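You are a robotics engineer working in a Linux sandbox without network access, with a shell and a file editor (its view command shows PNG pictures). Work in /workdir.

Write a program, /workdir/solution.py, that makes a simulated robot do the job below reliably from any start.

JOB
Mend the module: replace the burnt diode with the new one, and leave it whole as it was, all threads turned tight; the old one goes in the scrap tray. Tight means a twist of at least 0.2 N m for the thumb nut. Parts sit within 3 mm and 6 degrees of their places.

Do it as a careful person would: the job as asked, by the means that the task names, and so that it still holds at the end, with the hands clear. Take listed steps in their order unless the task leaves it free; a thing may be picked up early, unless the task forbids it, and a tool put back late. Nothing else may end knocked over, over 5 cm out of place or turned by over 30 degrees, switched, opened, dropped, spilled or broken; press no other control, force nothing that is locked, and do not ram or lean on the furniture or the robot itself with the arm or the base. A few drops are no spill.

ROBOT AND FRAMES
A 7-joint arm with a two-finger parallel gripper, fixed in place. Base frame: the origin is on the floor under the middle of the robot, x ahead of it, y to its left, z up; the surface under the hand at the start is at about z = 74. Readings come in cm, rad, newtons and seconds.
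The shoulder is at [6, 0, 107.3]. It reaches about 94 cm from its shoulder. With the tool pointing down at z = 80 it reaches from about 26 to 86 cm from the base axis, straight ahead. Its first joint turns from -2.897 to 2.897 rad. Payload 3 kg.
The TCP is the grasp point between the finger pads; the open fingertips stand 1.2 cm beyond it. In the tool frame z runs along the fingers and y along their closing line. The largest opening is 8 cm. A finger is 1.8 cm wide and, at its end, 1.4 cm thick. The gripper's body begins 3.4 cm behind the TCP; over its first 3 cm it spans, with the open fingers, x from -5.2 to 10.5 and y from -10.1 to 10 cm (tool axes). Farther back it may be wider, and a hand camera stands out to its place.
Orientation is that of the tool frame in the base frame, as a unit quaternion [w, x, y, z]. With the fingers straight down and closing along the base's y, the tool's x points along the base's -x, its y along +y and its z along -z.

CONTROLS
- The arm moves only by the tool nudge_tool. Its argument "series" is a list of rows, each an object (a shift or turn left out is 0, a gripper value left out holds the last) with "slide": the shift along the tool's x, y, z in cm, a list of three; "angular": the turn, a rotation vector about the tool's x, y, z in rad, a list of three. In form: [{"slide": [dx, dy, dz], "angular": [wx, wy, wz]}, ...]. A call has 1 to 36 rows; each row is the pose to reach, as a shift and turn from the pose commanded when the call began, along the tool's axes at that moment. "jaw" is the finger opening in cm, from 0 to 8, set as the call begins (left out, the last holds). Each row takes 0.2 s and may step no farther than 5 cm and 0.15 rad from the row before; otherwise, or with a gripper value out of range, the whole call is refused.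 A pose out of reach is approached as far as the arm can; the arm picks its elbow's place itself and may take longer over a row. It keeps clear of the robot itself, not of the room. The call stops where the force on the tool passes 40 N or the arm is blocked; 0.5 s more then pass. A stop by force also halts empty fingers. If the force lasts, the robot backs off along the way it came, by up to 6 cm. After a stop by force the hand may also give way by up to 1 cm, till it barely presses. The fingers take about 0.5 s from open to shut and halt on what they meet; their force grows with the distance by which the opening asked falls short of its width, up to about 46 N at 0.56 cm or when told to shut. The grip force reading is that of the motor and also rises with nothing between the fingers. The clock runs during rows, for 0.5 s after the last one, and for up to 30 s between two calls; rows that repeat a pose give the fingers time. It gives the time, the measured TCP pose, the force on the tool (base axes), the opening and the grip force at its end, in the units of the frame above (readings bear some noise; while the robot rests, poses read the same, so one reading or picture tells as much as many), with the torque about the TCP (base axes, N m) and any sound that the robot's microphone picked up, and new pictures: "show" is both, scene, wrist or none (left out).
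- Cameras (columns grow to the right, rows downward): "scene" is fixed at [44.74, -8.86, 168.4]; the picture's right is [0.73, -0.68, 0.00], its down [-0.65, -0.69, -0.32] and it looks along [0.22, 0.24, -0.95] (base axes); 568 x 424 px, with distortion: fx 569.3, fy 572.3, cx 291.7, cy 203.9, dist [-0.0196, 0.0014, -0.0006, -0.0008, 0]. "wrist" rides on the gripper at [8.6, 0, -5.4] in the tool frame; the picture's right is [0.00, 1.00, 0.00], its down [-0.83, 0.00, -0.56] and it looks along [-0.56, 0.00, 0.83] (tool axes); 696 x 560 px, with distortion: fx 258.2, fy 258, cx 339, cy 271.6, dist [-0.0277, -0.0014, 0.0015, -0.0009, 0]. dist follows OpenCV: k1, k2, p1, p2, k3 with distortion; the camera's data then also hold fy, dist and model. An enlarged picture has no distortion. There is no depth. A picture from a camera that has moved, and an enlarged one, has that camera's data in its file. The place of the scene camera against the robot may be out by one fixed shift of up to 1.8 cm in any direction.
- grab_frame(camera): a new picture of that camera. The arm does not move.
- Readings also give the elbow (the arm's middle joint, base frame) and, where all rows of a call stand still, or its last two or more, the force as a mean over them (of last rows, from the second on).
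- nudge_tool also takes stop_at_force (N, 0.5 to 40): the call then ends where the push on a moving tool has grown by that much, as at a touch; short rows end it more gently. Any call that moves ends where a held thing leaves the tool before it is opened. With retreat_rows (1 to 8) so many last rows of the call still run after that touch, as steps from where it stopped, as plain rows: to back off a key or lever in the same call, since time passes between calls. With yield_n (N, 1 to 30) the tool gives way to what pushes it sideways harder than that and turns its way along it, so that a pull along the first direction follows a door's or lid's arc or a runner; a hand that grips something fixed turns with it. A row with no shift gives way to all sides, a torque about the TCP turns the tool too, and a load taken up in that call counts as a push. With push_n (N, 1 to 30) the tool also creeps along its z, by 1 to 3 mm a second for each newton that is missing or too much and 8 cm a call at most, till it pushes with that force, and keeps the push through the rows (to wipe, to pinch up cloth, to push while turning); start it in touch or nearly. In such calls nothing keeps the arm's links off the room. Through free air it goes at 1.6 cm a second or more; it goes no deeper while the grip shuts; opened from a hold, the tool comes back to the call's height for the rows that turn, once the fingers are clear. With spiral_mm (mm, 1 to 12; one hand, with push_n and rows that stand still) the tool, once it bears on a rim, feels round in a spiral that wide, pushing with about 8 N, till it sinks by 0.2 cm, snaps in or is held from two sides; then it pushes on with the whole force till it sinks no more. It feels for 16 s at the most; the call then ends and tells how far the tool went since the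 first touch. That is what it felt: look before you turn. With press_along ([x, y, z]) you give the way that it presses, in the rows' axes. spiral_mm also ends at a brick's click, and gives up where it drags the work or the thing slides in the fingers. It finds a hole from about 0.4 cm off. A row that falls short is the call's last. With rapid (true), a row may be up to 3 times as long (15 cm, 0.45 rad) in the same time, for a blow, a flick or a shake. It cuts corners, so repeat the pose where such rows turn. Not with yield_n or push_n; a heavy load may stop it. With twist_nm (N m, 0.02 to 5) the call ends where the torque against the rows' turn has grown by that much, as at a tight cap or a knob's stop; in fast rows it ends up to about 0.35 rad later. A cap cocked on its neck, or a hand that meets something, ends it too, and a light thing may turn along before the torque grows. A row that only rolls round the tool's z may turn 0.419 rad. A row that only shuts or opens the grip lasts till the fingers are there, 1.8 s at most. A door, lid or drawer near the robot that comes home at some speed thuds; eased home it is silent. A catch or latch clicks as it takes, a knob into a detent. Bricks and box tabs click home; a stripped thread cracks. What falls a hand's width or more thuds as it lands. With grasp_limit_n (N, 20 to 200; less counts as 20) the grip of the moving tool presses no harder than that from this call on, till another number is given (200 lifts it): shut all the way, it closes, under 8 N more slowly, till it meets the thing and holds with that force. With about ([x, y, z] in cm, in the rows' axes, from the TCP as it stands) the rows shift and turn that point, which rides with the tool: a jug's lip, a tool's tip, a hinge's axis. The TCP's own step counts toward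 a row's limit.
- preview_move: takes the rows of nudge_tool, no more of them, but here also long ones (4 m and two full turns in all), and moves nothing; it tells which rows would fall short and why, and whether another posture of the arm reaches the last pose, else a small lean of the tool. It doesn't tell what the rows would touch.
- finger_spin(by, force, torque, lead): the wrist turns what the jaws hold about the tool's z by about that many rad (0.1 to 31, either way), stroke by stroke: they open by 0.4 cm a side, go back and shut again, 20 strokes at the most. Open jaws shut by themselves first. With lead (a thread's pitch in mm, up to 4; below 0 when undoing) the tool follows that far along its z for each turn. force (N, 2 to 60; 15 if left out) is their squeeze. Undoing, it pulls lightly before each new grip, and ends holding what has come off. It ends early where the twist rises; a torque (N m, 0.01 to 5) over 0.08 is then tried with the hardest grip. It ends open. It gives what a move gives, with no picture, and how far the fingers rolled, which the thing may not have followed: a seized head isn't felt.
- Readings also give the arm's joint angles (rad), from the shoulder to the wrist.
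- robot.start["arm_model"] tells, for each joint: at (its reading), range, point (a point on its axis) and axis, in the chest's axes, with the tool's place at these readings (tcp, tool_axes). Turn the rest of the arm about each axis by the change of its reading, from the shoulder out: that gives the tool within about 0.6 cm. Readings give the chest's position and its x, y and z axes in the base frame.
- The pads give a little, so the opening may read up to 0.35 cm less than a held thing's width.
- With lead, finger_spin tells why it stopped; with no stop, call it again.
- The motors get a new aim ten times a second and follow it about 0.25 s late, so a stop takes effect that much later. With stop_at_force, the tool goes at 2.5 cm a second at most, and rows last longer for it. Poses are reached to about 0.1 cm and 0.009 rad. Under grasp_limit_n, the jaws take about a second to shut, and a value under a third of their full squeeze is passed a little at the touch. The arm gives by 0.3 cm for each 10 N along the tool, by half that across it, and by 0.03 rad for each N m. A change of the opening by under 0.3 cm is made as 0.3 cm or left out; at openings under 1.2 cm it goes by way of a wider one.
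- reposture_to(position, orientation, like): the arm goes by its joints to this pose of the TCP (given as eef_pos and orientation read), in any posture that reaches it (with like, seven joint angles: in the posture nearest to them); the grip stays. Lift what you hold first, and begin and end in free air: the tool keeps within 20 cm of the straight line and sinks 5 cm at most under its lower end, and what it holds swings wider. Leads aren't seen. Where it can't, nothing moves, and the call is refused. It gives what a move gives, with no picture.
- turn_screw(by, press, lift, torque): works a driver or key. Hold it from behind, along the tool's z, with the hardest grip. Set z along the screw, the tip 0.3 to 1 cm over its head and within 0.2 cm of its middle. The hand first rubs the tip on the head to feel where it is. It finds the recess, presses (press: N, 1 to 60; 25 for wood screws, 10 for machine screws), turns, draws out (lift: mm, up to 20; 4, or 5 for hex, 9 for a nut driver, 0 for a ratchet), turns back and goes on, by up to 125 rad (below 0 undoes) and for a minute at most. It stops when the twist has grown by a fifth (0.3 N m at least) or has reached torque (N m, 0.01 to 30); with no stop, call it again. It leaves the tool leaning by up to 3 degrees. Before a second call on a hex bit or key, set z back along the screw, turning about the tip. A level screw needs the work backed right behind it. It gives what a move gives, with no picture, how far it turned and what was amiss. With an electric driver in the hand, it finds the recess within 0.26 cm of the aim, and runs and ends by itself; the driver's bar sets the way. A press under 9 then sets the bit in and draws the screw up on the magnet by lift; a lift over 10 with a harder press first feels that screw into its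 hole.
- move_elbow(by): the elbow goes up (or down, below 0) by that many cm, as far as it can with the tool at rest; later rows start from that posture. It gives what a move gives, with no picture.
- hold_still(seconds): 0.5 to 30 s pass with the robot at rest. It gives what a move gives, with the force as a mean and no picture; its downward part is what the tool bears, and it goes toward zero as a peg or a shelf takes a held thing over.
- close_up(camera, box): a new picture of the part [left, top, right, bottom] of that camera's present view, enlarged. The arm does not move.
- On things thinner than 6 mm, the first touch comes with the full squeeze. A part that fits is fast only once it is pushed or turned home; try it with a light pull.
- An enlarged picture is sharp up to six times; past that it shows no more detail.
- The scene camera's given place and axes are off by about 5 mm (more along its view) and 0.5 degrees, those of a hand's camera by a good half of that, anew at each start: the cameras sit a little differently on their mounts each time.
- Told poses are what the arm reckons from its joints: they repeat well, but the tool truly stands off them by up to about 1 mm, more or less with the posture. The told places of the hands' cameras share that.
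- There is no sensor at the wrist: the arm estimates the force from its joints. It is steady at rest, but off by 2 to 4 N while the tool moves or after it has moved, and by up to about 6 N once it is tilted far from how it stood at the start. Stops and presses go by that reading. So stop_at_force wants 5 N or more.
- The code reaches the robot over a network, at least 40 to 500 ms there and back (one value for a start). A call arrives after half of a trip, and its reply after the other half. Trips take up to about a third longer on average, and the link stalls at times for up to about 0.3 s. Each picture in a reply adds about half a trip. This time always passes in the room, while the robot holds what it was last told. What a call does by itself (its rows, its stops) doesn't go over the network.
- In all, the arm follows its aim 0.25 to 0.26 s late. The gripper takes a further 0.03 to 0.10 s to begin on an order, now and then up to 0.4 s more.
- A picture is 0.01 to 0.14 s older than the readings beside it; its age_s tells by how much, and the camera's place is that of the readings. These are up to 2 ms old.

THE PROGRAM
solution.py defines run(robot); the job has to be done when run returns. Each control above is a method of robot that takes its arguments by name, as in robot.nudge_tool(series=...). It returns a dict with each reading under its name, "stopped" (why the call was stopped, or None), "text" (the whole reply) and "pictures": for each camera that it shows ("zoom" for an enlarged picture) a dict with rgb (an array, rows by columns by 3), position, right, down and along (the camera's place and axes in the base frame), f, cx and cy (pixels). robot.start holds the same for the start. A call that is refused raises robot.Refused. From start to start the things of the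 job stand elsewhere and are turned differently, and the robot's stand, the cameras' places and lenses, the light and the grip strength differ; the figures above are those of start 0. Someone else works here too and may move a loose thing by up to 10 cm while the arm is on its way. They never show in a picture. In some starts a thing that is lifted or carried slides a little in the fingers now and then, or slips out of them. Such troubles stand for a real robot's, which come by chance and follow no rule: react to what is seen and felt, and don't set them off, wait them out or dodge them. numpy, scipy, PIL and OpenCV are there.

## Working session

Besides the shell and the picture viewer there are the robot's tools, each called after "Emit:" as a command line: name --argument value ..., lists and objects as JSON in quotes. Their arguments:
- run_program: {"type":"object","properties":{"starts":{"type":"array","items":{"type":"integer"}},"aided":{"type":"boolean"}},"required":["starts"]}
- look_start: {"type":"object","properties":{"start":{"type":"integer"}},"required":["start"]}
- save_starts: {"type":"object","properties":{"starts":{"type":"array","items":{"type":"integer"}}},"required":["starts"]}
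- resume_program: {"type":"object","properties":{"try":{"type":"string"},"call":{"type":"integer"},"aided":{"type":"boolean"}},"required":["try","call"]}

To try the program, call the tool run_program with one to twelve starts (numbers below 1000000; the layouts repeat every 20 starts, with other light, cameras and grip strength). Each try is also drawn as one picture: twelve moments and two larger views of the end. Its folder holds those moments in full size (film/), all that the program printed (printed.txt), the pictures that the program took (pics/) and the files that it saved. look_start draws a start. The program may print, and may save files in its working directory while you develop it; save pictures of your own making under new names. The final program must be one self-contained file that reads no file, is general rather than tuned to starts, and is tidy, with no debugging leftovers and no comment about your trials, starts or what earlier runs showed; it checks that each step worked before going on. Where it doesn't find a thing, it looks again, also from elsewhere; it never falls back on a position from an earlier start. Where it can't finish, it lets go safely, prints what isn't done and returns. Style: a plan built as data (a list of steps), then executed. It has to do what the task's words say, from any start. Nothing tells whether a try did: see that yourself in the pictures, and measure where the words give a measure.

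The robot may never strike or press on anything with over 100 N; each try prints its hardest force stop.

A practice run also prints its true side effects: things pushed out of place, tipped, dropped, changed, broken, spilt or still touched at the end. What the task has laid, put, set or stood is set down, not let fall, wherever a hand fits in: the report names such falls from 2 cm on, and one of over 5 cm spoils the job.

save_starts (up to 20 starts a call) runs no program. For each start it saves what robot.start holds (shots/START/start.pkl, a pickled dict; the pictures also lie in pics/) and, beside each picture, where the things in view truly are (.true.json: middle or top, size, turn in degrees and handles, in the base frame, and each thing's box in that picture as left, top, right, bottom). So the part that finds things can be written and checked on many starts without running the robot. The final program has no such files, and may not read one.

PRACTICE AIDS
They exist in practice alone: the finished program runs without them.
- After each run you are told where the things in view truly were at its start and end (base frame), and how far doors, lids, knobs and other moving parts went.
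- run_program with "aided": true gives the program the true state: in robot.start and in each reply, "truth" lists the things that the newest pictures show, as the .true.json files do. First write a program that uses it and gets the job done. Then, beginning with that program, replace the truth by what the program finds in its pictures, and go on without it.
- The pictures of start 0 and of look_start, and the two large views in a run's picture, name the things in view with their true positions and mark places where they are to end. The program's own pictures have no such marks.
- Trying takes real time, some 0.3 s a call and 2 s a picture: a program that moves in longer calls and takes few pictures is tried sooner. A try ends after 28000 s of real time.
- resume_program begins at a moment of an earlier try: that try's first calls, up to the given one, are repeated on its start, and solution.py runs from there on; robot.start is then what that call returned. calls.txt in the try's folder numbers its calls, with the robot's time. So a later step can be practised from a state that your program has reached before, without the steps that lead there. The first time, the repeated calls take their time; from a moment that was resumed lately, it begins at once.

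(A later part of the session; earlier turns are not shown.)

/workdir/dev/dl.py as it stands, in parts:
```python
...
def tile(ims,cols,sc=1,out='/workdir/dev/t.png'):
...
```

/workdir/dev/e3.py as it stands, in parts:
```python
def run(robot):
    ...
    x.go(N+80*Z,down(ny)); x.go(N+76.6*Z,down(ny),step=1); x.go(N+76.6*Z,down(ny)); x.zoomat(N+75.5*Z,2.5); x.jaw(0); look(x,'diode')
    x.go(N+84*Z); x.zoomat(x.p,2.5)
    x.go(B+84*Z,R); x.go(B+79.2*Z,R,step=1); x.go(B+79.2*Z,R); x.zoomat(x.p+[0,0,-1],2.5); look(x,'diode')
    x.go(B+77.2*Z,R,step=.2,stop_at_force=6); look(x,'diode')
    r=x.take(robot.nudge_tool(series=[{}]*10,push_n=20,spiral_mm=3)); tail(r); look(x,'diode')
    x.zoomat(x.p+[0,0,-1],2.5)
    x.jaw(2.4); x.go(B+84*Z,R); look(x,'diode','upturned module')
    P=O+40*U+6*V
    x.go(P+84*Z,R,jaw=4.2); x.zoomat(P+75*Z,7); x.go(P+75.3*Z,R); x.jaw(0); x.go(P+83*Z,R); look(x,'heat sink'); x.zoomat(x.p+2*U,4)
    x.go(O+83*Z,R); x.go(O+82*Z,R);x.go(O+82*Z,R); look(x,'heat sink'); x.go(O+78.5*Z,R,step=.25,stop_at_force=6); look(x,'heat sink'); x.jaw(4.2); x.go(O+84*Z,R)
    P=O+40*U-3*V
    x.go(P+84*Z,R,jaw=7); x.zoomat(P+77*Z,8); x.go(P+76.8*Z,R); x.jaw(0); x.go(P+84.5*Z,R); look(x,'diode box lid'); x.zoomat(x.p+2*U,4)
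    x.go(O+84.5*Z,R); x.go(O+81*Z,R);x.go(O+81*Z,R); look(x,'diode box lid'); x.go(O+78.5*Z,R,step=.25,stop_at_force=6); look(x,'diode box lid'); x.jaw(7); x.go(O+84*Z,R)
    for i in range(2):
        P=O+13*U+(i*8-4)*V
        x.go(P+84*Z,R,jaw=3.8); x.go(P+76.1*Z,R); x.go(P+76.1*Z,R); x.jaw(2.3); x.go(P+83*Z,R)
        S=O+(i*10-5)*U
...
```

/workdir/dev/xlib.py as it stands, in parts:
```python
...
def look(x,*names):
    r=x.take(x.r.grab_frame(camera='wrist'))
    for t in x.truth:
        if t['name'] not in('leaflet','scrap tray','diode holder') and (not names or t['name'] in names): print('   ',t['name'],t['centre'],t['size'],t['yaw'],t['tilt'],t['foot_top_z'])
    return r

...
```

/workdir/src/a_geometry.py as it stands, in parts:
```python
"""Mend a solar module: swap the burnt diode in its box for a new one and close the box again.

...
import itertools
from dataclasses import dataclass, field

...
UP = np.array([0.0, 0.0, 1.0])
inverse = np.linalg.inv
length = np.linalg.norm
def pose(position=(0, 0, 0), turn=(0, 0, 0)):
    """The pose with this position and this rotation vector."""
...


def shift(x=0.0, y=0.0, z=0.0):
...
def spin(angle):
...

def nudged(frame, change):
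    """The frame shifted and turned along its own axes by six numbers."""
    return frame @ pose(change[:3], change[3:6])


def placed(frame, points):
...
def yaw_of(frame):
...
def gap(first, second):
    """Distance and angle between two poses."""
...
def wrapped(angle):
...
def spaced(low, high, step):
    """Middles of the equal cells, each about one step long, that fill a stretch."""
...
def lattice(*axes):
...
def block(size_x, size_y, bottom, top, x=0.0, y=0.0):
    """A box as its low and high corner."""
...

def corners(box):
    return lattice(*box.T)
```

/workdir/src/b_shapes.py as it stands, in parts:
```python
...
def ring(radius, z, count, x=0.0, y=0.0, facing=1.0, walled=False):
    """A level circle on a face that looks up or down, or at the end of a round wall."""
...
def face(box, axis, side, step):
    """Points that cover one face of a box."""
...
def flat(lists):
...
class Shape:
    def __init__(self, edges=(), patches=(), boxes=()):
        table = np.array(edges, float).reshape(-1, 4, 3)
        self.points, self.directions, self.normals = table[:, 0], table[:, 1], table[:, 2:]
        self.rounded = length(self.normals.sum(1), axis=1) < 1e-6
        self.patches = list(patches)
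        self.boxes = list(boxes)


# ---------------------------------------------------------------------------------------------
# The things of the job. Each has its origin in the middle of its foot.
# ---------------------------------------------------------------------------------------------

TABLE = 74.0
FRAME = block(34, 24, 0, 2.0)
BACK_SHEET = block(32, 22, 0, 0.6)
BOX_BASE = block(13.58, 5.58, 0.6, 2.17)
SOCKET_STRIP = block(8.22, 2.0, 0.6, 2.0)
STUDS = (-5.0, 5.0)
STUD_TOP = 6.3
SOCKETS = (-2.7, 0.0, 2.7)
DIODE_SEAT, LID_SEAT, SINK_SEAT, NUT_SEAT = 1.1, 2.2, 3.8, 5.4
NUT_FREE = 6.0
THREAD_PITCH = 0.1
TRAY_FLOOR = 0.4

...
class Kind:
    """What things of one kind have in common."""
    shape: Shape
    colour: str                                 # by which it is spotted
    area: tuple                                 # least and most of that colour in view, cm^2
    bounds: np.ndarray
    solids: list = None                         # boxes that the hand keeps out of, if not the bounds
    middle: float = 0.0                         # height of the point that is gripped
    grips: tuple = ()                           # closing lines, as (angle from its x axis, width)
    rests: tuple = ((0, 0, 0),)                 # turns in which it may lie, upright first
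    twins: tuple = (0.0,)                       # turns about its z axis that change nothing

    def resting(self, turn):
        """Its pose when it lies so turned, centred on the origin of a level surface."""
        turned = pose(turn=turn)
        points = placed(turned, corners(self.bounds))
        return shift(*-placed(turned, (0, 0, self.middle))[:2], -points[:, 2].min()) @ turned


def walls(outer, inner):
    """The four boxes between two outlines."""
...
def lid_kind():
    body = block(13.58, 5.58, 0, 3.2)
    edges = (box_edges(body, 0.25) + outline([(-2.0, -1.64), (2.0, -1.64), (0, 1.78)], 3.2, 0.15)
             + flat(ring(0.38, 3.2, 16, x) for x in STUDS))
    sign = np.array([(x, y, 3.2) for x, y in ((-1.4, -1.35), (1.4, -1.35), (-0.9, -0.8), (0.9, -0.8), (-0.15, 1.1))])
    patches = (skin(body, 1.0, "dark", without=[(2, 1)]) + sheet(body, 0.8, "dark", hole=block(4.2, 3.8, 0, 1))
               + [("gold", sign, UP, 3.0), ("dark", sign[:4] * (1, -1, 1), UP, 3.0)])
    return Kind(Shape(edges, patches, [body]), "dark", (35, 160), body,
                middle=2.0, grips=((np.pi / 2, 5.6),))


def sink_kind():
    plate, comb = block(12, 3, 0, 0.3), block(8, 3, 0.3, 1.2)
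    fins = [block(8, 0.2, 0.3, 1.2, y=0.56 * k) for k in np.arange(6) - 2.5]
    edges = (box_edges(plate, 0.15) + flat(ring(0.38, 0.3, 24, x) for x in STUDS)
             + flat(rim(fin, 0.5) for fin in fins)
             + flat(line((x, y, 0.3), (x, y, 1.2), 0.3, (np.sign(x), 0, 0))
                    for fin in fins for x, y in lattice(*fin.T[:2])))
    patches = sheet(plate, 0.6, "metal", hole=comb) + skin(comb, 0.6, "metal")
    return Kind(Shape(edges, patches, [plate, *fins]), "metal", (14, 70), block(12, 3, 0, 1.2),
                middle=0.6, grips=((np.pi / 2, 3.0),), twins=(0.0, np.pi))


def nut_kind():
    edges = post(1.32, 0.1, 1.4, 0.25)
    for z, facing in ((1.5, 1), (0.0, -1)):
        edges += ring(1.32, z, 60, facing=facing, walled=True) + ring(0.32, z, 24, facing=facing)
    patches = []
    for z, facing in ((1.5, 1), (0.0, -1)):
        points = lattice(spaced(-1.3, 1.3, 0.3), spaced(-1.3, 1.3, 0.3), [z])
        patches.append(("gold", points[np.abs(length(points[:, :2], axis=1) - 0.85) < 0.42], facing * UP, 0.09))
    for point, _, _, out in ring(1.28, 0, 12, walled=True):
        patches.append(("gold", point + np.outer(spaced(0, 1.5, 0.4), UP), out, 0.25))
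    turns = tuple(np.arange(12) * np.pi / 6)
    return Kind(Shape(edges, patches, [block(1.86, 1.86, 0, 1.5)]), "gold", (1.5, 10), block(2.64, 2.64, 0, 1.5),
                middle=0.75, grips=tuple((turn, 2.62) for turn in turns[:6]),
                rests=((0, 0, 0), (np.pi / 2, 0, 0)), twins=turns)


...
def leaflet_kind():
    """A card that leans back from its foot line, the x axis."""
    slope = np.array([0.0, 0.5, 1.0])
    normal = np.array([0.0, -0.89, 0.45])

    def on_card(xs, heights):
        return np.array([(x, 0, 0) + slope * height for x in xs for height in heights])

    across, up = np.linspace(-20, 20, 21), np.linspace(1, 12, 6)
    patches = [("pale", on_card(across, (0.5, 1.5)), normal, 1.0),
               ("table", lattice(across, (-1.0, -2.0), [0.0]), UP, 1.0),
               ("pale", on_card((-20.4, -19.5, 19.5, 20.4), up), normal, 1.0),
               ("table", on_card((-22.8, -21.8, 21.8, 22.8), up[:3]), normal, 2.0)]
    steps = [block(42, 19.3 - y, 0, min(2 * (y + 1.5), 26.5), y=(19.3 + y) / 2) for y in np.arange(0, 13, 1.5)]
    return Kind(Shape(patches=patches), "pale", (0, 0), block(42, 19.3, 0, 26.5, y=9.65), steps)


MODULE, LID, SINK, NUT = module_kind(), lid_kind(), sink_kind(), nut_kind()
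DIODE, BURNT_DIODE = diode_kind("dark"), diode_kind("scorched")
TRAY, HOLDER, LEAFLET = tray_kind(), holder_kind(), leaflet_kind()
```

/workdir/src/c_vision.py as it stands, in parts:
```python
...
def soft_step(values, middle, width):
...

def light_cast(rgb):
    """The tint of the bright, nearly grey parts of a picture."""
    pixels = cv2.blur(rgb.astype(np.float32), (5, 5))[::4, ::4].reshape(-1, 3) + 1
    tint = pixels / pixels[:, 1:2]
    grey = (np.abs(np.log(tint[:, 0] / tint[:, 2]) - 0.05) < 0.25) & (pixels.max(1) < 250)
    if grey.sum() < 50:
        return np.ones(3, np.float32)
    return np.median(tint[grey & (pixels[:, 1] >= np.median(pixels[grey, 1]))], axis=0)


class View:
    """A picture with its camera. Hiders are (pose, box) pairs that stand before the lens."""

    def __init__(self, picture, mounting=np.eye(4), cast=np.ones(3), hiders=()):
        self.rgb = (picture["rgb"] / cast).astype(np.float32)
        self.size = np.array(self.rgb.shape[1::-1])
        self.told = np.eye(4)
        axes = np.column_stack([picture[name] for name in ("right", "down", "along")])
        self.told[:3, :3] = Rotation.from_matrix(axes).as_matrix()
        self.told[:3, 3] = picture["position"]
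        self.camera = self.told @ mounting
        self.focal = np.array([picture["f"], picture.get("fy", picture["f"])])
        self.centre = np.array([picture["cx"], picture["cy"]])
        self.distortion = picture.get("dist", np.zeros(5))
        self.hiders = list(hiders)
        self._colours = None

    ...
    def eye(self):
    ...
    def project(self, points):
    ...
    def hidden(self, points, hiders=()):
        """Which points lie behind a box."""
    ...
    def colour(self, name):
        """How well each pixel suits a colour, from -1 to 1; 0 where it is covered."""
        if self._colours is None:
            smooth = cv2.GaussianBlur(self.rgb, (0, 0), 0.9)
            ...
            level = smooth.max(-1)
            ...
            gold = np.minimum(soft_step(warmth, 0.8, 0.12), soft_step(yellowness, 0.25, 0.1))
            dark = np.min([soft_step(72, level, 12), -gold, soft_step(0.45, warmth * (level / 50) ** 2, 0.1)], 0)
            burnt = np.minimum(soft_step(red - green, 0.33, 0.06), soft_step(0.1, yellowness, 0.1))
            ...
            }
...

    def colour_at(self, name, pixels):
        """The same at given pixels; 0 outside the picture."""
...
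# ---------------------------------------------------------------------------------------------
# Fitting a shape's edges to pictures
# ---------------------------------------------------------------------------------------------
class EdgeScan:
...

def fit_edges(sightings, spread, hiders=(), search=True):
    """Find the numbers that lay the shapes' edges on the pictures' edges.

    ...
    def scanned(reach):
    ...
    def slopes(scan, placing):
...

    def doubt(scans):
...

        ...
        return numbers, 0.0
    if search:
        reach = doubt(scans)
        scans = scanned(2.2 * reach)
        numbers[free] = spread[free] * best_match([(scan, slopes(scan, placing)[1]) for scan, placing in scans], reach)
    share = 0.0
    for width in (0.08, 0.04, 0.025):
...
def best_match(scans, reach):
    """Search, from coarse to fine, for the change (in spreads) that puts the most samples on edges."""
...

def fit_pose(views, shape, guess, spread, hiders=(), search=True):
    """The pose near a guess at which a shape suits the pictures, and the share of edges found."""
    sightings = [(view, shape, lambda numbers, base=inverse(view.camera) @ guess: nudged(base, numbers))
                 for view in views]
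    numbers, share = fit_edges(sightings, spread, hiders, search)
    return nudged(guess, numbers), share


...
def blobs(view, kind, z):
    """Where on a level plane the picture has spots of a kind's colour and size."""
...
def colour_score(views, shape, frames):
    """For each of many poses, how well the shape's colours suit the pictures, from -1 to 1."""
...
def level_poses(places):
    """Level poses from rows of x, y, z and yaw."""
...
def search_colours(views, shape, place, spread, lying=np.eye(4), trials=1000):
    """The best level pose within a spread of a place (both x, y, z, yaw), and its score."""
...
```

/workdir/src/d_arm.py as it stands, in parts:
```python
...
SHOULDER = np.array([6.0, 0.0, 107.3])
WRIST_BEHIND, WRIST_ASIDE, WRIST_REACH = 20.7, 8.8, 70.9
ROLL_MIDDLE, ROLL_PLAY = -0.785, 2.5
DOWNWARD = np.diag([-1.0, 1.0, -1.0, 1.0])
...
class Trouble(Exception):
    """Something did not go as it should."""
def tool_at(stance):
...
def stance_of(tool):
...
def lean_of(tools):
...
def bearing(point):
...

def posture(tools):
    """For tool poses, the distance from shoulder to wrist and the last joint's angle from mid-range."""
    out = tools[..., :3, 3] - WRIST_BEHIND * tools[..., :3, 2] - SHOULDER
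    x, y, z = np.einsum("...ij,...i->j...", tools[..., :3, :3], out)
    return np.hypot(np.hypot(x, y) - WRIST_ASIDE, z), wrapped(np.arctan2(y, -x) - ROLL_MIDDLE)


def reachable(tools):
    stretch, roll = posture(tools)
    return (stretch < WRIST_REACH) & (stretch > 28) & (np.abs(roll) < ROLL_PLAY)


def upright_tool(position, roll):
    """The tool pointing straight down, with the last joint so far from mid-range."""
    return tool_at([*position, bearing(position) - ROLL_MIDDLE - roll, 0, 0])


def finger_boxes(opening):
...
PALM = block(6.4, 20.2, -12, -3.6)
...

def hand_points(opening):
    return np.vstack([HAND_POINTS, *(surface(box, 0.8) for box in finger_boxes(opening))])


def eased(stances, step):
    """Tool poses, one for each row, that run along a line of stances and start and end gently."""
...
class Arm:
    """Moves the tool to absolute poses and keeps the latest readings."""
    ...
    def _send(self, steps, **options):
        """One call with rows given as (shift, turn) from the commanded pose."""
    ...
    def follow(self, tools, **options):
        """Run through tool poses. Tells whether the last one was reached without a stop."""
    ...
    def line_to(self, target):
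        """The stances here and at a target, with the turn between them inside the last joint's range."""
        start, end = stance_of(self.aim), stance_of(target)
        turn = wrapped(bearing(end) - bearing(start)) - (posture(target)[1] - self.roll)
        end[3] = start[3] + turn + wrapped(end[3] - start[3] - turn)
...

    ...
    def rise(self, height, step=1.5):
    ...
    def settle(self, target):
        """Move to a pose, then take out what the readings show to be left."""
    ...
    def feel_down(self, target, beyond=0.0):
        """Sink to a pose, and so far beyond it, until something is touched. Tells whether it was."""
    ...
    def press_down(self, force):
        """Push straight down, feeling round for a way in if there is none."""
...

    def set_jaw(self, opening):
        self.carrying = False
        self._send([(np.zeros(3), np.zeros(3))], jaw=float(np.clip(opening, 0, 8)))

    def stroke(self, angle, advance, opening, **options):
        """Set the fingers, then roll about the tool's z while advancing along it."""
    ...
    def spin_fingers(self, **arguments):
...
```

```bash
cd /workdir && python - <<'E'
import re
def sub(path, old, new):
    s=open(path).read(); assert s.count(old)==1,(path,old,s.count(old)); open(path,'w').write(s.replace(old,new))
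b='src/b_shapes.py'; c='src/c_vision.py'; d='src/d_arm.py'; a='src/a_geometry.py'
sub(a,"from dataclasses import dataclass, field","from dataclasses import dataclass")
sub(a,'''def corners(box):
    return lattice(*box.T)
''','''def grown(box, margin):
    return box + np.array([[-margin], [margin]])


def corners(box):
    return lattice(*box.T)


def surface(box, step):
    """Points on all faces of a box, edges included."""
    points = lattice(*[np.linspace(low, high, int(np.ceil((high - low) / step)) + 1) for low, high in box.T])
    return points[np.isclose(points[:, None], box).any((1, 2))]
''')
sub(b,'''        self.boxes = list(boxes)

''','''        self.boxes = list(boxes)


def joined(parts):
    """One shape from (shape, pose) pairs that are square to each other."""
    edges = [np.concatenate([placed(frame, shape.points)[:, None], shape.directions[:, None] @ frame[:3, :3].T,
                             shape.normals @ frame[:3, :3].T], 1) for shape, frame in parts]
    boxes = [np.sort(placed(frame, box), 0) for shape, frame in parts for box in shape.boxes]
    return Shape(np.vstack(edges), boxes=boxes)

''')
sub(b,'''    grips: tuple = ()                           # closing lines, as (angle from its x axis, width)
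    rests: tuple = ((0, 0, 0),)                 # turns in which it may lie, upright first
    twins: tuple = (0.0,)                       # turns about its z axis that change nothing

''','''    grips: tuple = ()                           # closing lines, as (angle from its x axis, width)
    leans: float = np.pi                        # how far from its z axis the fingers may point
    rests: tuple = ((0, 0, 0),)                 # turns in which it may lie, upright first
    slants: tuple = ()                          # turns from which it settles upright when let go
    twins: tuple = (0.0,)                       # turns about its z axis that change nothing

    @property
    def opening(self):
        """The opening at which the fingers pass over it."""
        return max(width for _, width in self.grips) + 1.3

''')
sub(b,"middle=2.0, grips=((np.pi / 2, 5.6),))","middle=2.0, grips=((np.pi / 2, 5.6),), leans=0.35)")
sub(b,"middle=0.6, grips=((np.pi / 2, 3.0),), twins=(0.0, np.pi))","middle=0.6, grips=((np.pi / 2, 3.0),), leans=0.35, twins=(0.0, np.pi))")
sub(b,"rests=((0, 0, 0), (np.pi / 2, 0, 0)), twins=turns)","rests=((0, 0, 0), (np.pi / 2, 0, 0)), slants=((0.45, 0, 0), (-0.45, 0, 0)), twins=turns)")
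sub(b,'''    steps = [block(42, 19.3 - y, 0, min(2 * (y + 1.5), 26.5), y=(19.3 + y) / 2) for y in np.arange(0, 13, 1.5)]''',
'''    steps = [block(45, 21 - y, 0, min(2 * (y + 3), 27), y=(21 + y) / 2) for y in np.arange(-1.5, 12, 1.5)]''')
sub(b,"NUT_FREE = 6.0\n","NUT_FREE = 6.0\nBOX_SPACE = block(15, 7, 0.6, 7.0)\n")
sub(c,'''def light_cast(rgb):
    """The tint of the bright, nearly grey parts of a picture."""''','''def guess_white(rgb):
    """How white paper may look in a picture, from the tint of its bright, nearly grey parts."""''')
sub(c,"return np.ones(3, np.float32)","return np.full(3, 190.0)")
sub(c,"return np.median(tint[","return 190.0 * np.median(tint[")
sub(c,'''mounting=np.eye(4), cast=np.ones(3), hiders=()):
        self.rgb = (picture["rgb"] / cast).astype(np.float32)''','''white=175.0, mounting=np.eye(4), hiders=()):
        self.picture = picture
        self.rgb = (picture["rgb"] * (175.0 / white)).astype(np.float32)''')
sub(c,"soft_step(72, level, 12)","soft_step(76, level, 12)")
sub(c,'''def fit_pose(views, shape, guess, spread, hiders=(), search=True):
    """The pose near a guess at which a shape suits the pictures, and the share of edges found."""
    sightings = [(view, shape, lambda numbers, base=inverse(view.camera) @ guess: nudged(base, numbers))
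                 for view in views]
    numbers, share = fit_edges(sightings, spread, hiders, search)
    return nudged(guess, numbers), share
''','''def fit_pose(views, shape, guess, spread, hiders=(), pivot=None):
    """The pose near a guess at which a shape suits the pictures, and the share of edges found.

    The spread is of shifts along and turns about the axes of the pivot: level ones if none is given.
    """
    pivot = shift(*guess[:3, 3]) if pivot is None else pivot
    rest = inverse(pivot) @ guess
    sightings = [(view, shape, lambda numbers, base=inverse(view.camera) @ pivot: nudged(base, numbers) @ rest)
                 for view in views]
    numbers, share = fit_edges(sightings, spread, hiders)
    return nudged(pivot, numbers) @ rest, share
''')
sub(c,"def fit_edges(sightings, spread, hiders=(), search=True):","def fit_edges(sightings, spread, hiders=()):")
sub(c,'''    if search:
        reach = doubt(scans)
        scans = scanned(2.2 * reach)
        numbers[free] = spread[free] * best_match([(scan, slopes(scan, placing)[1]) for scan, placing in scans], reach)
''','''    reach = doubt(scans)
    scans = scanned(2.2 * reach)
    numbers[free] = spread[free] * best_match([(scan, slopes(scan, placing)[1]) for scan, placing in scans], reach)
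''')
s=open(d).read()
i=s.index('def posture'); j=s.index('def upright_tool')
s=s[:i]+'''def posture(tools):
    """For tool poses: the distance from shoulder to wrist, the wrist's bend, its roll from mid-range."""
    out = tools[..., :3, 3] - WRIST_BEHIND * tools[..., :3, 2] - SHOULDER
    x, y, z = np.einsum("...ij,...i->j...", tools[..., :3, :3], out)
    aside = np.hypot(x, y) - WRIST_ASIDE
    stretch = np.hypot(aside, z)
    at_wrist = np.arccos(np.clip((stretch ** 2 + FOREARM ** 2 - UPPER_ARM ** 2) / (2 * stretch * FOREARM), -1, 1))
    return stretch, np.arctan2(aside, z) - at_wrist, wrapped(np.arctan2(y, -x) - ROLL_MIDDLE)


def reachable(tools):
    stretch, bend, roll = posture(tools)
    return (stretch > 30) & (stretch < UPPER_ARM + FOREARM - 1) & (bend > LEAST_BEND) & (np.abs(roll) < ROLL_PLAY)


'''+s[j:]
i=s.index('PALM = '); j=s.index('def hand_points')
s=s[:i]+'''PALM = block(6.6, 20.2, -12, -3.5)
HAND_BOXES = [PALM, block(10.4, 14, -12, -4.5), block(7.7, 9, -12, -3.5, x=3.85), block(4, 9, -12, -4.4, x=7),
              block(4, 9, -12, -5.6, x=8.6)]
HAND_POINTS = np.vstack([surface(box, 3.0) for box in (*HAND_BOXES, block(13, 13, -32, -12))]
                        + [surface(box * (1, 1, 0) + (0, 0, box[1, 2]), 1.2) for box in HAND_BOXES])


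'''+s[j:]
s=s.replace("WRIST_BEHIND, WRIST_ASIDE, WRIST_REACH = 20.7, 8.8, 70.9\nROLL_MIDDLE, ROLL_PLAY = -0.785, 2.5","UPPER_ARM, FOREARM, WRIST_ASIDE, WRIST_BEHIND = 32.6, 39.3, 8.8, 20.7\nLEAST_BEND, ROLL_MIDDLE, ROLL_PLAY = -0.3, -0.785, 2.55")
s=s.replace("posture(target)[1]","posture(target)[2]")
s=s.replace('''    def set_jaw(self, opening):
        self.carrying = False
        self._send([(np.zeros(3), np.zeros(3))], jaw=float(np.clip(opening, 0, 8)))
''','''    def set_jaw(self, opening):
        self.carrying = False
        self._send([(np.zeros(3), np.zeros(3))] * 2, jaw=opening)
''')
open(d,'w').write(s)
E
cat > src/e_bench.py <<'E'
# ---------------------------------------------------------------------------------------------
# What is where, and where the hand has room
# ---------------------------------------------------------------------------------------------

GRIP_DEPTH = 0.8
HOVER = 4.0


@dataclass(eq=False)
class Thing:
    name: str
    kind: Kind
    base: object = None                         # what it moves with: the module, the arm or nothing
    local: np.ndarray = None                    # its pose on that base, as last known
    known: bool = False
    seat: np.ndarray = None                     # the pose on the module at which it belongs

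    @property
    def frame(self):
        return self.local if self.base is None else self.base.frame @ self.local

    @property
    def middle(self):
        return placed(self.frame, (0, 0, self.kind.middle))

    def put(self, frame, base=None):
        self.base, self.known = base, True
        self.local = frame if base is None else inverse(base.frame) @ frame

    def mount(self, module, seat):
        self.base, self.local, self.seat, self.known = module, seat, seat, True


@dataclass
class Places:
    """Poses at which a thing may be let go, and what speaks against each."""
    frames: np.ndarray
    costs: np.ndarray = 0.0
    most_lean: float = 1.0


class Relief:
    """The height of the table and of what stands on it, each thing grown sideways by a margin."""
    CELL, CELLS = 0.25, 960

    def __init__(self, things, margin=0.0):
        self.heights = np.full((self.CELLS, self.CELLS), TABLE, np.float32)
        solids = [(placed(thing.frame, corners(box))[:, 2].max(), placed(thing.frame, corners(grown(box, margin))))
                  for thing in things for box in thing.kind.solids or [thing.kind.bounds]]
        for top, points in sorted(solids, key=lambda solid: solid[0]):
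            cv2.fillConvexPoly(self.heights, cv2.convexHull(self._cells(points)), top)

    def _cells(self, points):
        return np.clip(points[..., :2] / self.CELL + (self.CELLS + 1) / 2, 0, self.CELLS - 1).astype(np.int32)

    def at(self, points):
        cells = self._cells(points)
        return self.heights[cells[..., 1], cells[..., 0]]

    def room(self, frames, points):
        """For each pose, how far the points that ride on it could sink before one touches."""
        rooms = [np.zeros(0)]
        for some in np.split(frames, range(200, len(frames), 200)):
            world = points @ some[:, :3, :3].transpose(0, 2, 1) + some[:, None, :3, 3]
            rooms.append((world[..., 2] - self.at(world)).min(1))
        return np.concatenate(rooms)


def holds_of(kind, leans):
    """Tool poses, in a thing's frame, at which the fingers shut on it."""
    return np.array([tool_at([0, 0, kind.middle, angle + side, 0, 0]) @ pose(turn=(0, lean, 0)) @ shift(z=-GRIP_DEPTH)
                     for angle, _ in kind.grips for side in (-np.pi / 2, np.pi / 2)
                     for lean in leans if abs(lean) <= kind.leans])


class Bench:
    def __init__(self, arm):
        kinds = {"module": MODULE, "lid": LID, "heat sink": SINK, "first nut": NUT, "second nut": NUT,
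                 "new diode": DIODE, "burnt diode": BURNT_DIODE, "sound diode": DIODE, "other sound diode": DIODE,
                 "scrap tray": TRAY, "holder": HOLDER, "leaflet": LEAFLET}
        self.arm = arm
        self.things = {name: Thing(name, kind) for name, kind in kinds.items()}
        self.module = self["module"]
        self.overviews = []

    def __getitem__(self, name):
        return self.things[name]

    @property
    def held(self):
        return next((thing for thing in self.things.values() if thing.base is self.arm), None)

    def standing(self, *but):
        """The things whose places are known, except these and what is in the hand."""
        return [thing for thing in self.things.values()
                if thing.known and thing.base is not self.arm and thing not in but]

    def mounted(self):
        return [thing for thing in self.standing() if thing.base is self.module]

    def assembly(self, *but):
        """The shape of the module with the parts that are on it."""
        parts = [(part.kind.shape, part.local) for part in self.mounted() if part not in but]
        return joined([(MODULE.shape, np.eye(4)), *parts])

    def room(self, tools, opening, margin):
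        """How far the hand, with what it holds, could sink from each pose."""
        points = hand_points(opening)
        if self.held:
            points = np.vstack([points, placed(self.held.local, surface(self.held.kind.bounds, 1.0))])
        return Relief(self.standing(), margin).room(np.array(tools), points)

    def travel(self, target, **options):
        """Go to a pose, over whatever stands on the way."""
        start, end = self.arm.line_to(target)
        stances = np.linspace(start, end, 60)
        opening = max(self.arm.opening, options.get("jaw", 0))
        room = self.room([tool_at(stance) for stance in stances], opening, margin=1.3)
        needed = stances[:, 2] + np.maximum(1.0 - room, 0)
        way = np.linspace(0, length((end - start)[:2]) + 10 * length((end - start)[3:]), len(stances))
        stances[:, 2] = (needed - 0.6 * np.abs(way[:, None] - way)).max(1)
        legs = [np.array([start, stances[0]]), stances, np.array([stances[-1], end])]
        rows = flat(eased(leg, 2.0 if self.held else 3.0) for leg in legs if length(leg[-1] - leg[0]) > 0.01)
        if not self.arm.follow(rows + [target], **options):
            raise Trouble("the arm was held up on its way")

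    def lookout(self, point, height, heading):
        """A pose from which the wrist camera has a point in view, facing as near a heading as it can."""
        choices = lattice(spaced(-np.pi, np.pi, 0.2), np.arange(0, 1.3 * height, 2), (0, 4, 8))
        tools = np.array([tool_at([*point + (height + higher) * UP, heading + turn, 0, 0]) @ shift(x=back)
                          for turn, back, higher in choices])
        costs = np.abs(choices) @ (1.0, 0.08, 0.1)
        fine = reachable(tools)
        fine[fine] = self.room(tools[fine].reshape(-1, 4, 4), 8, margin=1.5) > 1.5
        return tools[np.argmin(np.where(fine, costs, np.inf))] if fine.any() else None

    def effort(self, thing, frames, holds, most_lean=1.0):
        """How awkward each hold on a thing is at each of its poses; infinite where it can't be done."""
        tools = frames[:, None] @ holds
        lean = lean_of(tools)
        effort = 3 * lean + 0.1 * posture(tools)[2] ** 2
        fine = (lean < most_lean) & reachable(tools) & reachable(shift(z=HOVER) @ tools)
        points, others = hand_points(thing.kind.opening), self.standing(thing)
        fine[fine] = Relief(others, 0.25).room(tools[fine], points) > 0.08
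        effort[fine] += 0.5 * (Relief(others, 1.0).room(tools[fine], points) < 0)
        return np.where(fine, effort, np.inf)

    def plan_hold(self, thing, places=None):
        """The best hold on a thing where it lies, with an eye to where it is to go."""
        tools = thing.frame @ holds_of(thing.kind, np.radians(np.arange(-180, 180, 5)))
        tools = tools[(lean_of(tools) < 1.0) & (np.abs(tools[:, 2, 1]) < 0.4)]
        room = Relief(self.standing(thing), 0.25).room(tools, hand_points(thing.kind.opening))
        tools[:, 2, 3] += np.clip(0.2 - room, 0, 0.6)
        holds = inverse(thing.frame) @ tools
        costs = self.effort(thing, thing.frame[None], holds)[0] + np.maximum(0.2 - room, 0)
        holds, costs = holds[np.isfinite(costs)], costs[np.isfinite(costs)]
        if not len(holds):
            raise Trouble(f"the fingers can't get at the {thing.name}")
        if places is not None:
            onward = self._costs(thing, places, holds).min(0)
            if np.isinf(onward).all():
                onward = self._costs(thing, self.stopovers(thing, places), holds).min(0)
            costs += np.minimum(onward, 100)
        return holds[costs.argmin()]

    def _costs(self, thing, places, holds):
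        return self.effort(thing, places.frames, holds, places.most_lean) + np.reshape(places.costs, (-1, 1))

    def choose(self, thing, places):
        """The best of some places for the thing as it is held, or None."""
        costs = self._costs(thing, places, inverse(thing.local)[None])[:, 0]
        return places.frames[costs.argmin()] if np.isfinite(costs).any() else None

    def free_spots(self, thing, turn, near, count):
        """Level poses, so turned from the module's, where the table or the back sheet is bare."""
        spots = placed(self.module.frame, lattice(np.arange(-48, 49, 1.5), np.arange(-36, 37, 1.5), [0.0]))
        spots = spots[np.argsort(length((spots - near)[:, :2], axis=1))]
        yaw = yaw_of(self.module.frame) + turn
        around = spots[:, None] + placed(spin(yaw), face(grown(thing.kind.bounds, 2.4), 2, 0, 1.0) * (1, 1, 0))
        levels = Relief(self.standing(thing), 0.4).at(around)
        bare = np.max([view.colour_at("table", view.project(around)) for view in self.overviews], 0) > 0
        on_sheet = (np.abs(levels - TABLE - BACK_SHEET[1, 2]) < 0.01).all(1)
        free = on_sheet | ((levels == TABLE) & bare).all(1)
        for other in self.standing(thing):
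            if other.base is None and other.kind is DIODE:
                free &= length((around - other.middle)[..., :2], axis=2).min(1) > 9
        free &= length((spots - SHOULDER)[:, :2], axis=1) < 76
        return level_poses(np.column_stack([spots[:, :2], levels[:, 0], np.full(len(spots), yaw)])[free][:count])

    def parking(self, thing):
        """Places nearby at which a part can wait, upright if that can be done."""
        kind = thing.kind
        near = (thing.middle + 2 * placed(self.module.frame, (0, -3, 0))) / 3
        small = length(kind.bounds[1, :2]) < 3
        turns = np.arange(12) * np.pi / 6 if small else (0.0, np.pi)
        spots = np.vstack([self.free_spots(thing, turn, near, 15) for turn in ([0] if small else [0, np.pi / 2])])
        lies = [(spin(turn) @ kind.resting(rest), (1.5 if rest in kind.slants else 4.0) * length(rest))
                for turn in turns for rest in (*kind.rests, *kind.slants)]
        frames = np.array([spot @ lie for spot in spots for lie, _ in lies]).reshape(-1, 4, 4)
        costs = np.tile([cost for _, cost in lies], len(spots)) + 0.05 * length(frames[:, :3, 3] - near, axis=1)
        if not len(frames):
            raise Trouble(f"there is no free place for the {thing.name}")
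        return Places(frames, costs)

    def stopovers(self, thing, places):
        """Places at which a part can be set down to be gripped anew for other places."""
        parking = self.parking(thing)
        holds = holds_of(thing.kind, [0.0])
        onward = self._costs(thing, places, holds).min(0)
        upright = level_poses(np.column_stack([parking.frames[:, :3, 3], [yaw_of(frame) for frame in parking.frames]]))
        onward = (self.effort(thing, upright, holds) + onward).min(1)
        return Places(parking.frames, parking.costs + np.where(parking.frames[:, 2, 2] > 0.8, np.minimum(onward, 4), 4))


E
cat > src/f_eyes.py <<'E'
# ---------------------------------------------------------------------------------------------
# Looking for things
# ---------------------------------------------------------------------------------------------

ENOUGH_EDGES = 0.5
ENOUGH_COLOUR = 0.5


class Eyes:
    """Takes the camera to where it can see, and keeps the bench up to date with what it sees."""

    def __init__(self, robot, bench):
        self.robot, self.bench, self.arm, self.module = robot, bench, bench.arm, bench.module
        self.lens = View(robot.start["pictures"]["wrist"])
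        self.on_tool = inverse(self.arm.frame) @ self.lens.told
        self.mounting = np.eye(4)
        self.white = {camera: guess_white(picture["rgb"]) for camera, picture in robot.start["pictures"].items()}

    def _view(self, picture, but=None):
        hiders = [(self.arm.frame, box) for box in (PALM, *finger_boxes(self.arm.opening))]
        if self.bench.held not in (None, but):
            hiders.append((self.bench.held.frame, grown(self.bench.held.kind.bounds, 0.2)))
        return View(picture, self.white["wrist"], self.mounting, hiders)

    def scene(self):
        return View(self.robot.grab_frame(camera="scene")["pictures"]["scene"], self.white["scene"])

    def wide(self):
        return self._view(self.robot.grab_frame(camera="wrist")["pictures"]["wrist"])

    def close(self, points, but=None):
        """An enlarged wrist picture that takes in some points."""
        pixels = self.lens.pixels(placed(inverse(self.arm.frame @ self.on_tool @ self.mounting), points))
        low, high = (np.clip(pick(pixels, 0), 0, self.lens.size) for pick in (np.min, np.max))
        size = self.lens.size * np.clip(((high - low) / self.lens.size).max(), 1 / 6, 0.9)
        corner = np.clip((low + high - size) / 2, 0, self.lens.size - size)
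        box = [int(value) for value in (*corner, *corner + size)]
        return self._view(self.robot.close_up(camera="wrist", box=box)["pictures"]["zoom"], but)

    def close_to(self, thing, margin):
        return self.close(placed(thing.frame, corners(grown(thing.kind.bounds, margin))), thing)

    def hiders(self, *but):
        return [(thing.frame, box) for thing in self.bench.standing(*but) for box in thing.kind.shape.boxes]

    # ----- the module and its surroundings

    def _module_in(self, view):
        seeds = blobs(view, MODULE, TABLE + 3) + blobs(view, NUT, TABLE + 6)
        seeds = [seed for index, seed in enumerate(seeds) if length(seed - SHOULDER) < 105
                 and all(length((seed - other)[:2]) > 4 for other in seeds[:index])]
        found = [search_colours([view], MODULE.shape, (*seed[:2], TABLE, 0), (7, 7, 0, np.pi / 2)) for seed in seeds]
        return max(found, key=lambda pair: pair[1], default=(None, 0.0))

    def _set_module(self, frame):
        """Of the module's two like poses, take the one nearer its last, or else facing away from the robot."""
        ahead = frame[:3, 3] - SHOULDER if self.module.local is None else self.module.frame[:3, 1]
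        self.module.put(frame if frame[:3, 1] @ ahead > 0 else frame @ spin(np.pi))

    def find_module(self):
        here = bearing(self.arm.frame[:3, 3])
        for turn in (None, -0.7, 0.7, -1.3, 1.3, 0.0):
            if turn is not None:
                self.bench.travel(upright_tool(placed(spin(np.clip(here + turn, -2, 2)), (48, 0, TABLE + 32)), 0.8))
            frame, score = max(map(self._module_in, (self.scene(), self.wide())), key=lambda pair: pair[1])
            if score < ENOUGH_COLOUR + 0.05:
                continue
            self._set_module(frame)
            self.bench.travel(self.over_box(22, -np.pi / 2), jaw=8)
            view = self.wide()
            frame, score = search_colours([view], MODULE.shape, (*frame[:3, 3], yaw_of(frame)), (4, 4, 0, 0.15))
            self._set_module(frame)
            frame, share = fit_pose([view], self.bench.assembly(), self.module.frame, (1.5, 1.5, 0, 0, 0, 0.06))
            if score > ENOUGH_COLOUR and share > ENOUGH_EDGES / 2:
                self._set_module(frame)
                self._measure_white(view)
                return
        raise Trouble("the module is not to be seen")

    def _measure_white(self, view):
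        pixels = view.project(placed(self.module.frame, MODULE.shape.patches[0][1]))
        column, row = np.rint(pixels[view.colour_at("pale", pixels) > 0]).astype(int).T
        self.white["wrist"] = np.percentile(view.picture["rgb"][row, column], 70, axis=0)

    def over_box(self, height, turn=0.0):
        """Above the box, facing along it or turned from that."""
        point = placed(self.module.frame, (0, 0, height))
        tools = np.array([tool_at([*point, yaw_of(self.module.frame) + side, 0, 0]) for side in (0, np.pi)])
        return spin_about(point, turn) @ tools[np.abs(posture(tools)[2]).argmin()]

    def look_round(self):
        """Pictures from above the box in all directions: wide ones, and enlarged ones of the box."""
        wide, close = [], []
        for roll in np.linspace(2.3, -2.3, 4):
            self.bench.travel(upright_tool(placed(self.module.frame, (0, 0, 20)), roll), jaw=8)
            wide.append(self.wide())
            close.append(self.close(placed(self.module.frame, corners(grown(BOX_SPACE, 1.0)))))
        return wide, close

    def survey(self):
        """Find the module, learn from it how the wrist camera sits, and map what stands round it."""
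        self.find_module()
        wide, close = self.look_round()
        lid = self.bench["lid"]
        seats = np.array([shift(z=LID_SEAT) @ spin(turn) for turn in (0, np.pi)])
        lid.mount(self.module, seats[colour_score(close, LID.shape, self.module.frame @ seats).argmax()])
        for name, stud in zip(("first nut", "second nut"), STUDS):
            self.bench[name].mount(self.module, shift(stud, 0, NUT_SEAT))
        self.bench.travel(self.over_box(12))
        close.append(self.close(placed(self.module.frame, corners(BOX_SPACE))))
        shape, guess = self.bench.assembly(), self.module.frame
        numbers, share = fit_edges(
            [(view, shape, lambda n, told=view.told: inverse(nudged(told, n[:6])) @ nudged(guess, n[6:]))
             for view in close], (0.45, 0.45, 0.45, 0.009, 0.009, 0.009, 0.6, 0.6, 0, 0, 0, 0.025))
        if share < ENOUGH_EDGES:
            raise Trouble("the box does not look as a closed box should")
        self.mounting = nudged(np.eye(4), numbers)
        self.module.put(nudged(guess, numbers[6:]))
        self.map_table([View(view.picture, self.white["wrist"], self.mounting, view.hiders) for view in wide])

    def map_table(self, views):
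        """Note the bare table and the large things in wide pictures, and where the new diode seems to be."""
        self.bench.overviews = views
        behind = (*placed(self.module.frame, (0, 24, 0)), yaw_of(self.module.frame))
        frame, score = search_colours(views, LEAFLET.shape, behind, (18, 18, 0, 0.5), trials=5000)
        if score > ENOUGH_COLOUR / 2:
            self.bench["leaflet"].put(frame)
        for name in ("scrap tray", "holder"):
            self.spot_large(self.bench[name], views)
        diode = self.bench["new diode"]
        if diode.local is None:
            spots = flat(self.spots(diode, view) for view in views)
            votes = [sum(length(spot - other) < 1.5 for other in spots) + self._alone(spot, views) for spot in spots]
            if spots:
                diode.local = shift(*spots[np.argmax(votes)][:2], TABLE)

    def _alone(self, spot, views):
        """2 where there is table all round a spot, less where there is not."""
        around = spot * (1, 1, 0) + np.array([point for point, *_ in ring(2.5, TABLE, 16)])
        return 2 * np.max([view.colour_at("table", view.project(around)) for view in views], 0).mean()

    def spot_large(self, thing, views):
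        """Find the tray or the holder in wide pictures by its colour. Tells whether it was found."""
        found = [search_colours([view], thing.kind.shape, (*spot[:2], TABLE, 0), (3, 3, 0, np.pi / 2))
                 for view in views for spot in self.spots(thing, view)]
        frame, score = max(found, key=lambda pair: pair[1], default=(None, 0.0))
        if score > ENOUGH_COLOUR:
            thing.put(frame)
        return score > ENOUGH_COLOUR

    def spots(self, thing, view):
        """Points in reach where a picture has a thing's colour and no other thing accounts for it."""
        others = self.bench.standing(thing)
        relief, leaflet, spots = Relief(others), self.bench["leaflet"], []
        for spot in blobs(view, thing.kind, TABLE):
            ray = np.linspace(spot + (view.eye - spot) * 9 / (view.eye[2] - TABLE), spot, 91)
            spot = ray[np.argmax(ray[:, 2] < relief.at(ray) + max(thing.kind.middle, 0.1))]
            on_leaflet = leaflet.known and view.hidden(spot[None], [(leaflet.frame, box) for box in LEAFLET.solids])[0]
            taken = any(length((spot - other.middle)[:2]) < 1.6 for other in others if other.kind.grips)
            if length((spot - SHOULDER)[:2]) < 98 and not (on_leaflet or taken):
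                spots.append(spot)
        return spots

    def inspect(self):
        """Look at the box from above and bring the module's pose up to date. Gives the picture."""
        for _ in range(4):
            before = self.module.frame
            self.bench.travel(self.over_box(12), jaw=8)
            view = self.close(placed(before, corners(BOX_SPACE)))
            frame, share = fit_pose([view], self.bench.assembly(), before, (0.7, 0.7, 0, 0, 0, 0.05))
            if share < ENOUGH_EDGES:
                self.find_module()
                continue
            self.module.put(frame)
            if gap(before, frame)[0] < 0.5:
                return view
        raise Trouble("the box does not look as it should")

    def inspect_twice(self):
        """Pictures of the box from its end and from its side."""
        views = [self.inspect()]
        self.bench.travel(self.over_box(12, -np.pi / 2))
        return views + [self.close(placed(self.module.frame, corners(BOX_SPACE)))]

    def confirm_module(self):
        """With a part in the hand: see that the module still lies where it lay."""
        frame, share = fit_pose([self.wide()], self.bench.assembly(), self.module.frame, (1, 1, 0, 0, 0, 0.05))
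        if share < ENOUGH_EDGES / 2 or gap(frame, self.module.frame)[0] > 0.5:
            raise Trouble("the module has moved")

    def read_sink(self):
        """Note the heat sink on its studs, once the lid is off."""
        sink = self.bench["heat sink"]
        sink.mount(self.module, shift(z=SINK_SEAT))
        self.verify(sink)

    def read_diodes(self):
        """Tell the burnt diode from the sound ones, and which way their stripes point."""
        views = self.inspect_twice()
        seats = np.array([[shift(x, 0, DIODE_SEAT) @ spin(turn) for turn in (0, np.pi)] for x in SOCKETS])
        ways = colour_score(views, BURNT_DIODE.shape, self.module.frame @ seats.reshape(-1, 4, 4)).reshape(-1, 2)
        top = face(block(1.6, 1.1, 0, 2.7), 2, 1, 0.1)
        burns = np.array([np.mean([view.colour_at("burnt", view.project(placed(self.module.frame @ seat, top))) > 0
                                   for view in views]) for seat in seats[:, 0]])
        order = np.argsort(-burns)
        if burns[order[0]] < 2 * burns[order[1]] + 0.05:
            raise Trouble("no diode stands out as burnt")
        for name, socket in zip(("burnt diode", "sound diode", "other sound diode"), order):
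            self.bench[name].mount(self.module, seats[socket, ways[socket].argmax()])
        self.bench["new diode"].seat = seats[order[0], ways[order[1:]].sum(0).argmax()]

    def verify(self, part):
        """See that a part sits on the module as it should."""
        views = self.inspect_twice()
        turns = (0.05, 0.05, 0.0 if part.kind is NUT else 0.05)
        frame, share = fit_pose(views, part.kind.shape, part.frame, (0.3, 0.3, 0.6, *turns), self.hiders(part))
        distance, angle = gap(frame, self.module.frame @ part.seat)
        if share < ENOUGH_EDGES or distance > 0.25 or angle > 0.09:
            raise Trouble(f"the {part.name} does not sit right")

    # ----- loose things

    def check(self, thing):
        """From where the hand is, bring a loose thing's pose up to date. Tells whether it was seen."""
        view = self.close_to(thing, 1.0)
        turn = 0.0 if thing.kind is NUT and thing.frame[2, 2] > 0.9 else 0.7 / max(length(thing.kind.bounds[1]), 4)
        frame, share = fit_pose([view], thing.kind.shape, thing.frame, (0.7, 0.7, 0, 0, 0, turn),
                                self.hiders(thing), shift(*thing.middle))
        thing.known = share > ENOUGH_EDGES and colour_score([view], thing.kind.shape, frame[None])[0] > 0.3
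        if thing.known:
            thing.put(frame)
        return thing.known

    def check_in_hand(self, thing):
        """Bring up to date how a thing sits in the fingers. Tells whether that could be seen."""
        view = self.close_to(thing, 0.8)
        pivot = self.arm.frame @ shift(*placed(thing.local, (0, 0, thing.kind.middle)))
        spread = (0.6, 0.04, 0.6, 0.0, 0.2, 0.0 if thing.kind is NUT else 0.015)
        frame, share = fit_pose([view], thing.kind.shape, thing.frame, spread, pivot=pivot)
        if share > ENOUGH_EDGES:
            thing.put(frame, self.arm)
        return share > ENOUGH_EDGES

    def _search_points(self, thing):
        """Where to look for a thing: where it was, where the scene camera shows its like, all round."""
        last = self.module.middle if thing.local is None else thing.middle
        if thing.local is not None:
            yield from [last] * 2
        yield from sorted(self.spots(thing, self.scene()), key=lambda spot: length(spot - last))[:3]
        around = placed(self.module.frame, lattice((-26, 0, 26), (-13, 13), [0.0]))
        yield from sorted(around, key=lambda point: length(point - last))

    def find(self, thing):
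        """Search the table for a loose thing."""
        thing.known = False
        for index, point in enumerate(self._search_points(thing)):
            point = np.array([*point[:2], TABLE])
            station = self.bench.lookout(point, 18, bearing(point) + (-0.5, 1.2)[index % 2])
            if station is None:
                continue
            self.bench.travel(station, jaw=8)
            view = self.wide()
            if not thing.kind.grips:
                if self.spot_large(thing, [view]):
                    return
                continue
            spots = sorted(self.spots(thing, view), key=lambda spot: length(spot - point))[:4]
            glimpses = [self._recognise(thing, [self._close_round(thing, spot)], spot) for spot in spots]
            for frame, quality in sorted(glimpses, key=lambda pair: -pair[1]):
                if quality > 0.8 * ENOUGH_EDGES and self._identify(thing, placed(frame, (0, 0, thing.kind.middle))):
                    return
        raise Trouble(f"the {thing.name} is not to be seen")

    def _close_round(self, thing, spot):
        return self.close(spot + corners(grown(np.zeros((2, 3)), length(thing.kind.bounds[1, :2]) + 1.3)))

    def _recognise(self, thing, views, spot):
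        """The way of lying at a spot that suits the pictures best, and how well it does."""
        kind, found = thing.kind, []
        level = float(Relief(self.bench.standing(thing)).at(spot))
        reach = 0.9 + 0.15 * length(kind.bounds[1, :2])
        for rest in kind.rests:
            frame, score = search_colours(views, kind.shape, (*spot[:2], level, 0), (reach, reach, 0, np.pi),
                                          kind.resting(rest))
            if score > 0.6 * ENOUGH_COLOUR:
                pivot = shift(*placed(frame, (0, 0, kind.middle)))
                spread = (0.4 * reach, 0.4 * reach, 0, 0, 0, 0.25 / reach ** 2)
                frame, share = fit_pose(views, kind.shape, frame, spread, self.hiders(thing), pivot)
                found.append((frame, 0.7 * share + 0.3 * colour_score(views, kind.shape, frame[None])[0]))
        return max(found, key=lambda pair: pair[1], default=(None, 0.0))

    def _identify(self, thing, spot):
        """Look closely at a spot from two sides. Tells whether the thing lies there."""
        views = []
        for turn in (-0.6, 0.9):
            station = self.bench.lookout(spot, 9, bearing(spot) + turn)
            if station is not None:
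                self.bench.travel(station, jaw=8)
                views.append(self._close_round(thing, spot))
        frame, quality = self._recognise(thing, views, spot) if views else (None, 0.0)
        if quality < ENOUGH_EDGES:
            return False
        last = frame if thing.local is None else thing.frame
        twins = thing.kind.twins if frame[2, 2] > 0.9 else [0.0]
        thing.put(min((frame @ spin(turn) for turn in twins), key=lambda twin: gap(twin, last)[1]))
        return True


E
cat > src/g_job.py <<'E'
# ---------------------------------------------------------------------------------------------
# The work
# ---------------------------------------------------------------------------------------------

STROKE = 4.6
STROKE_ADVANCE = THREAD_PITCH * STROKE / (2 * np.pi)
NUT_SQUEEZE = 2.3
TIGHTENING_TORQUE = 0.4


class Job:
    """Each step starts and ends with an empty hand, and takes up from whatever state it finds."""

    def __init__(self, robot):
        self.arm = Arm(robot)
        self.bench = Bench(self.arm)
        self.eyes = Eyes(robot, self.bench)
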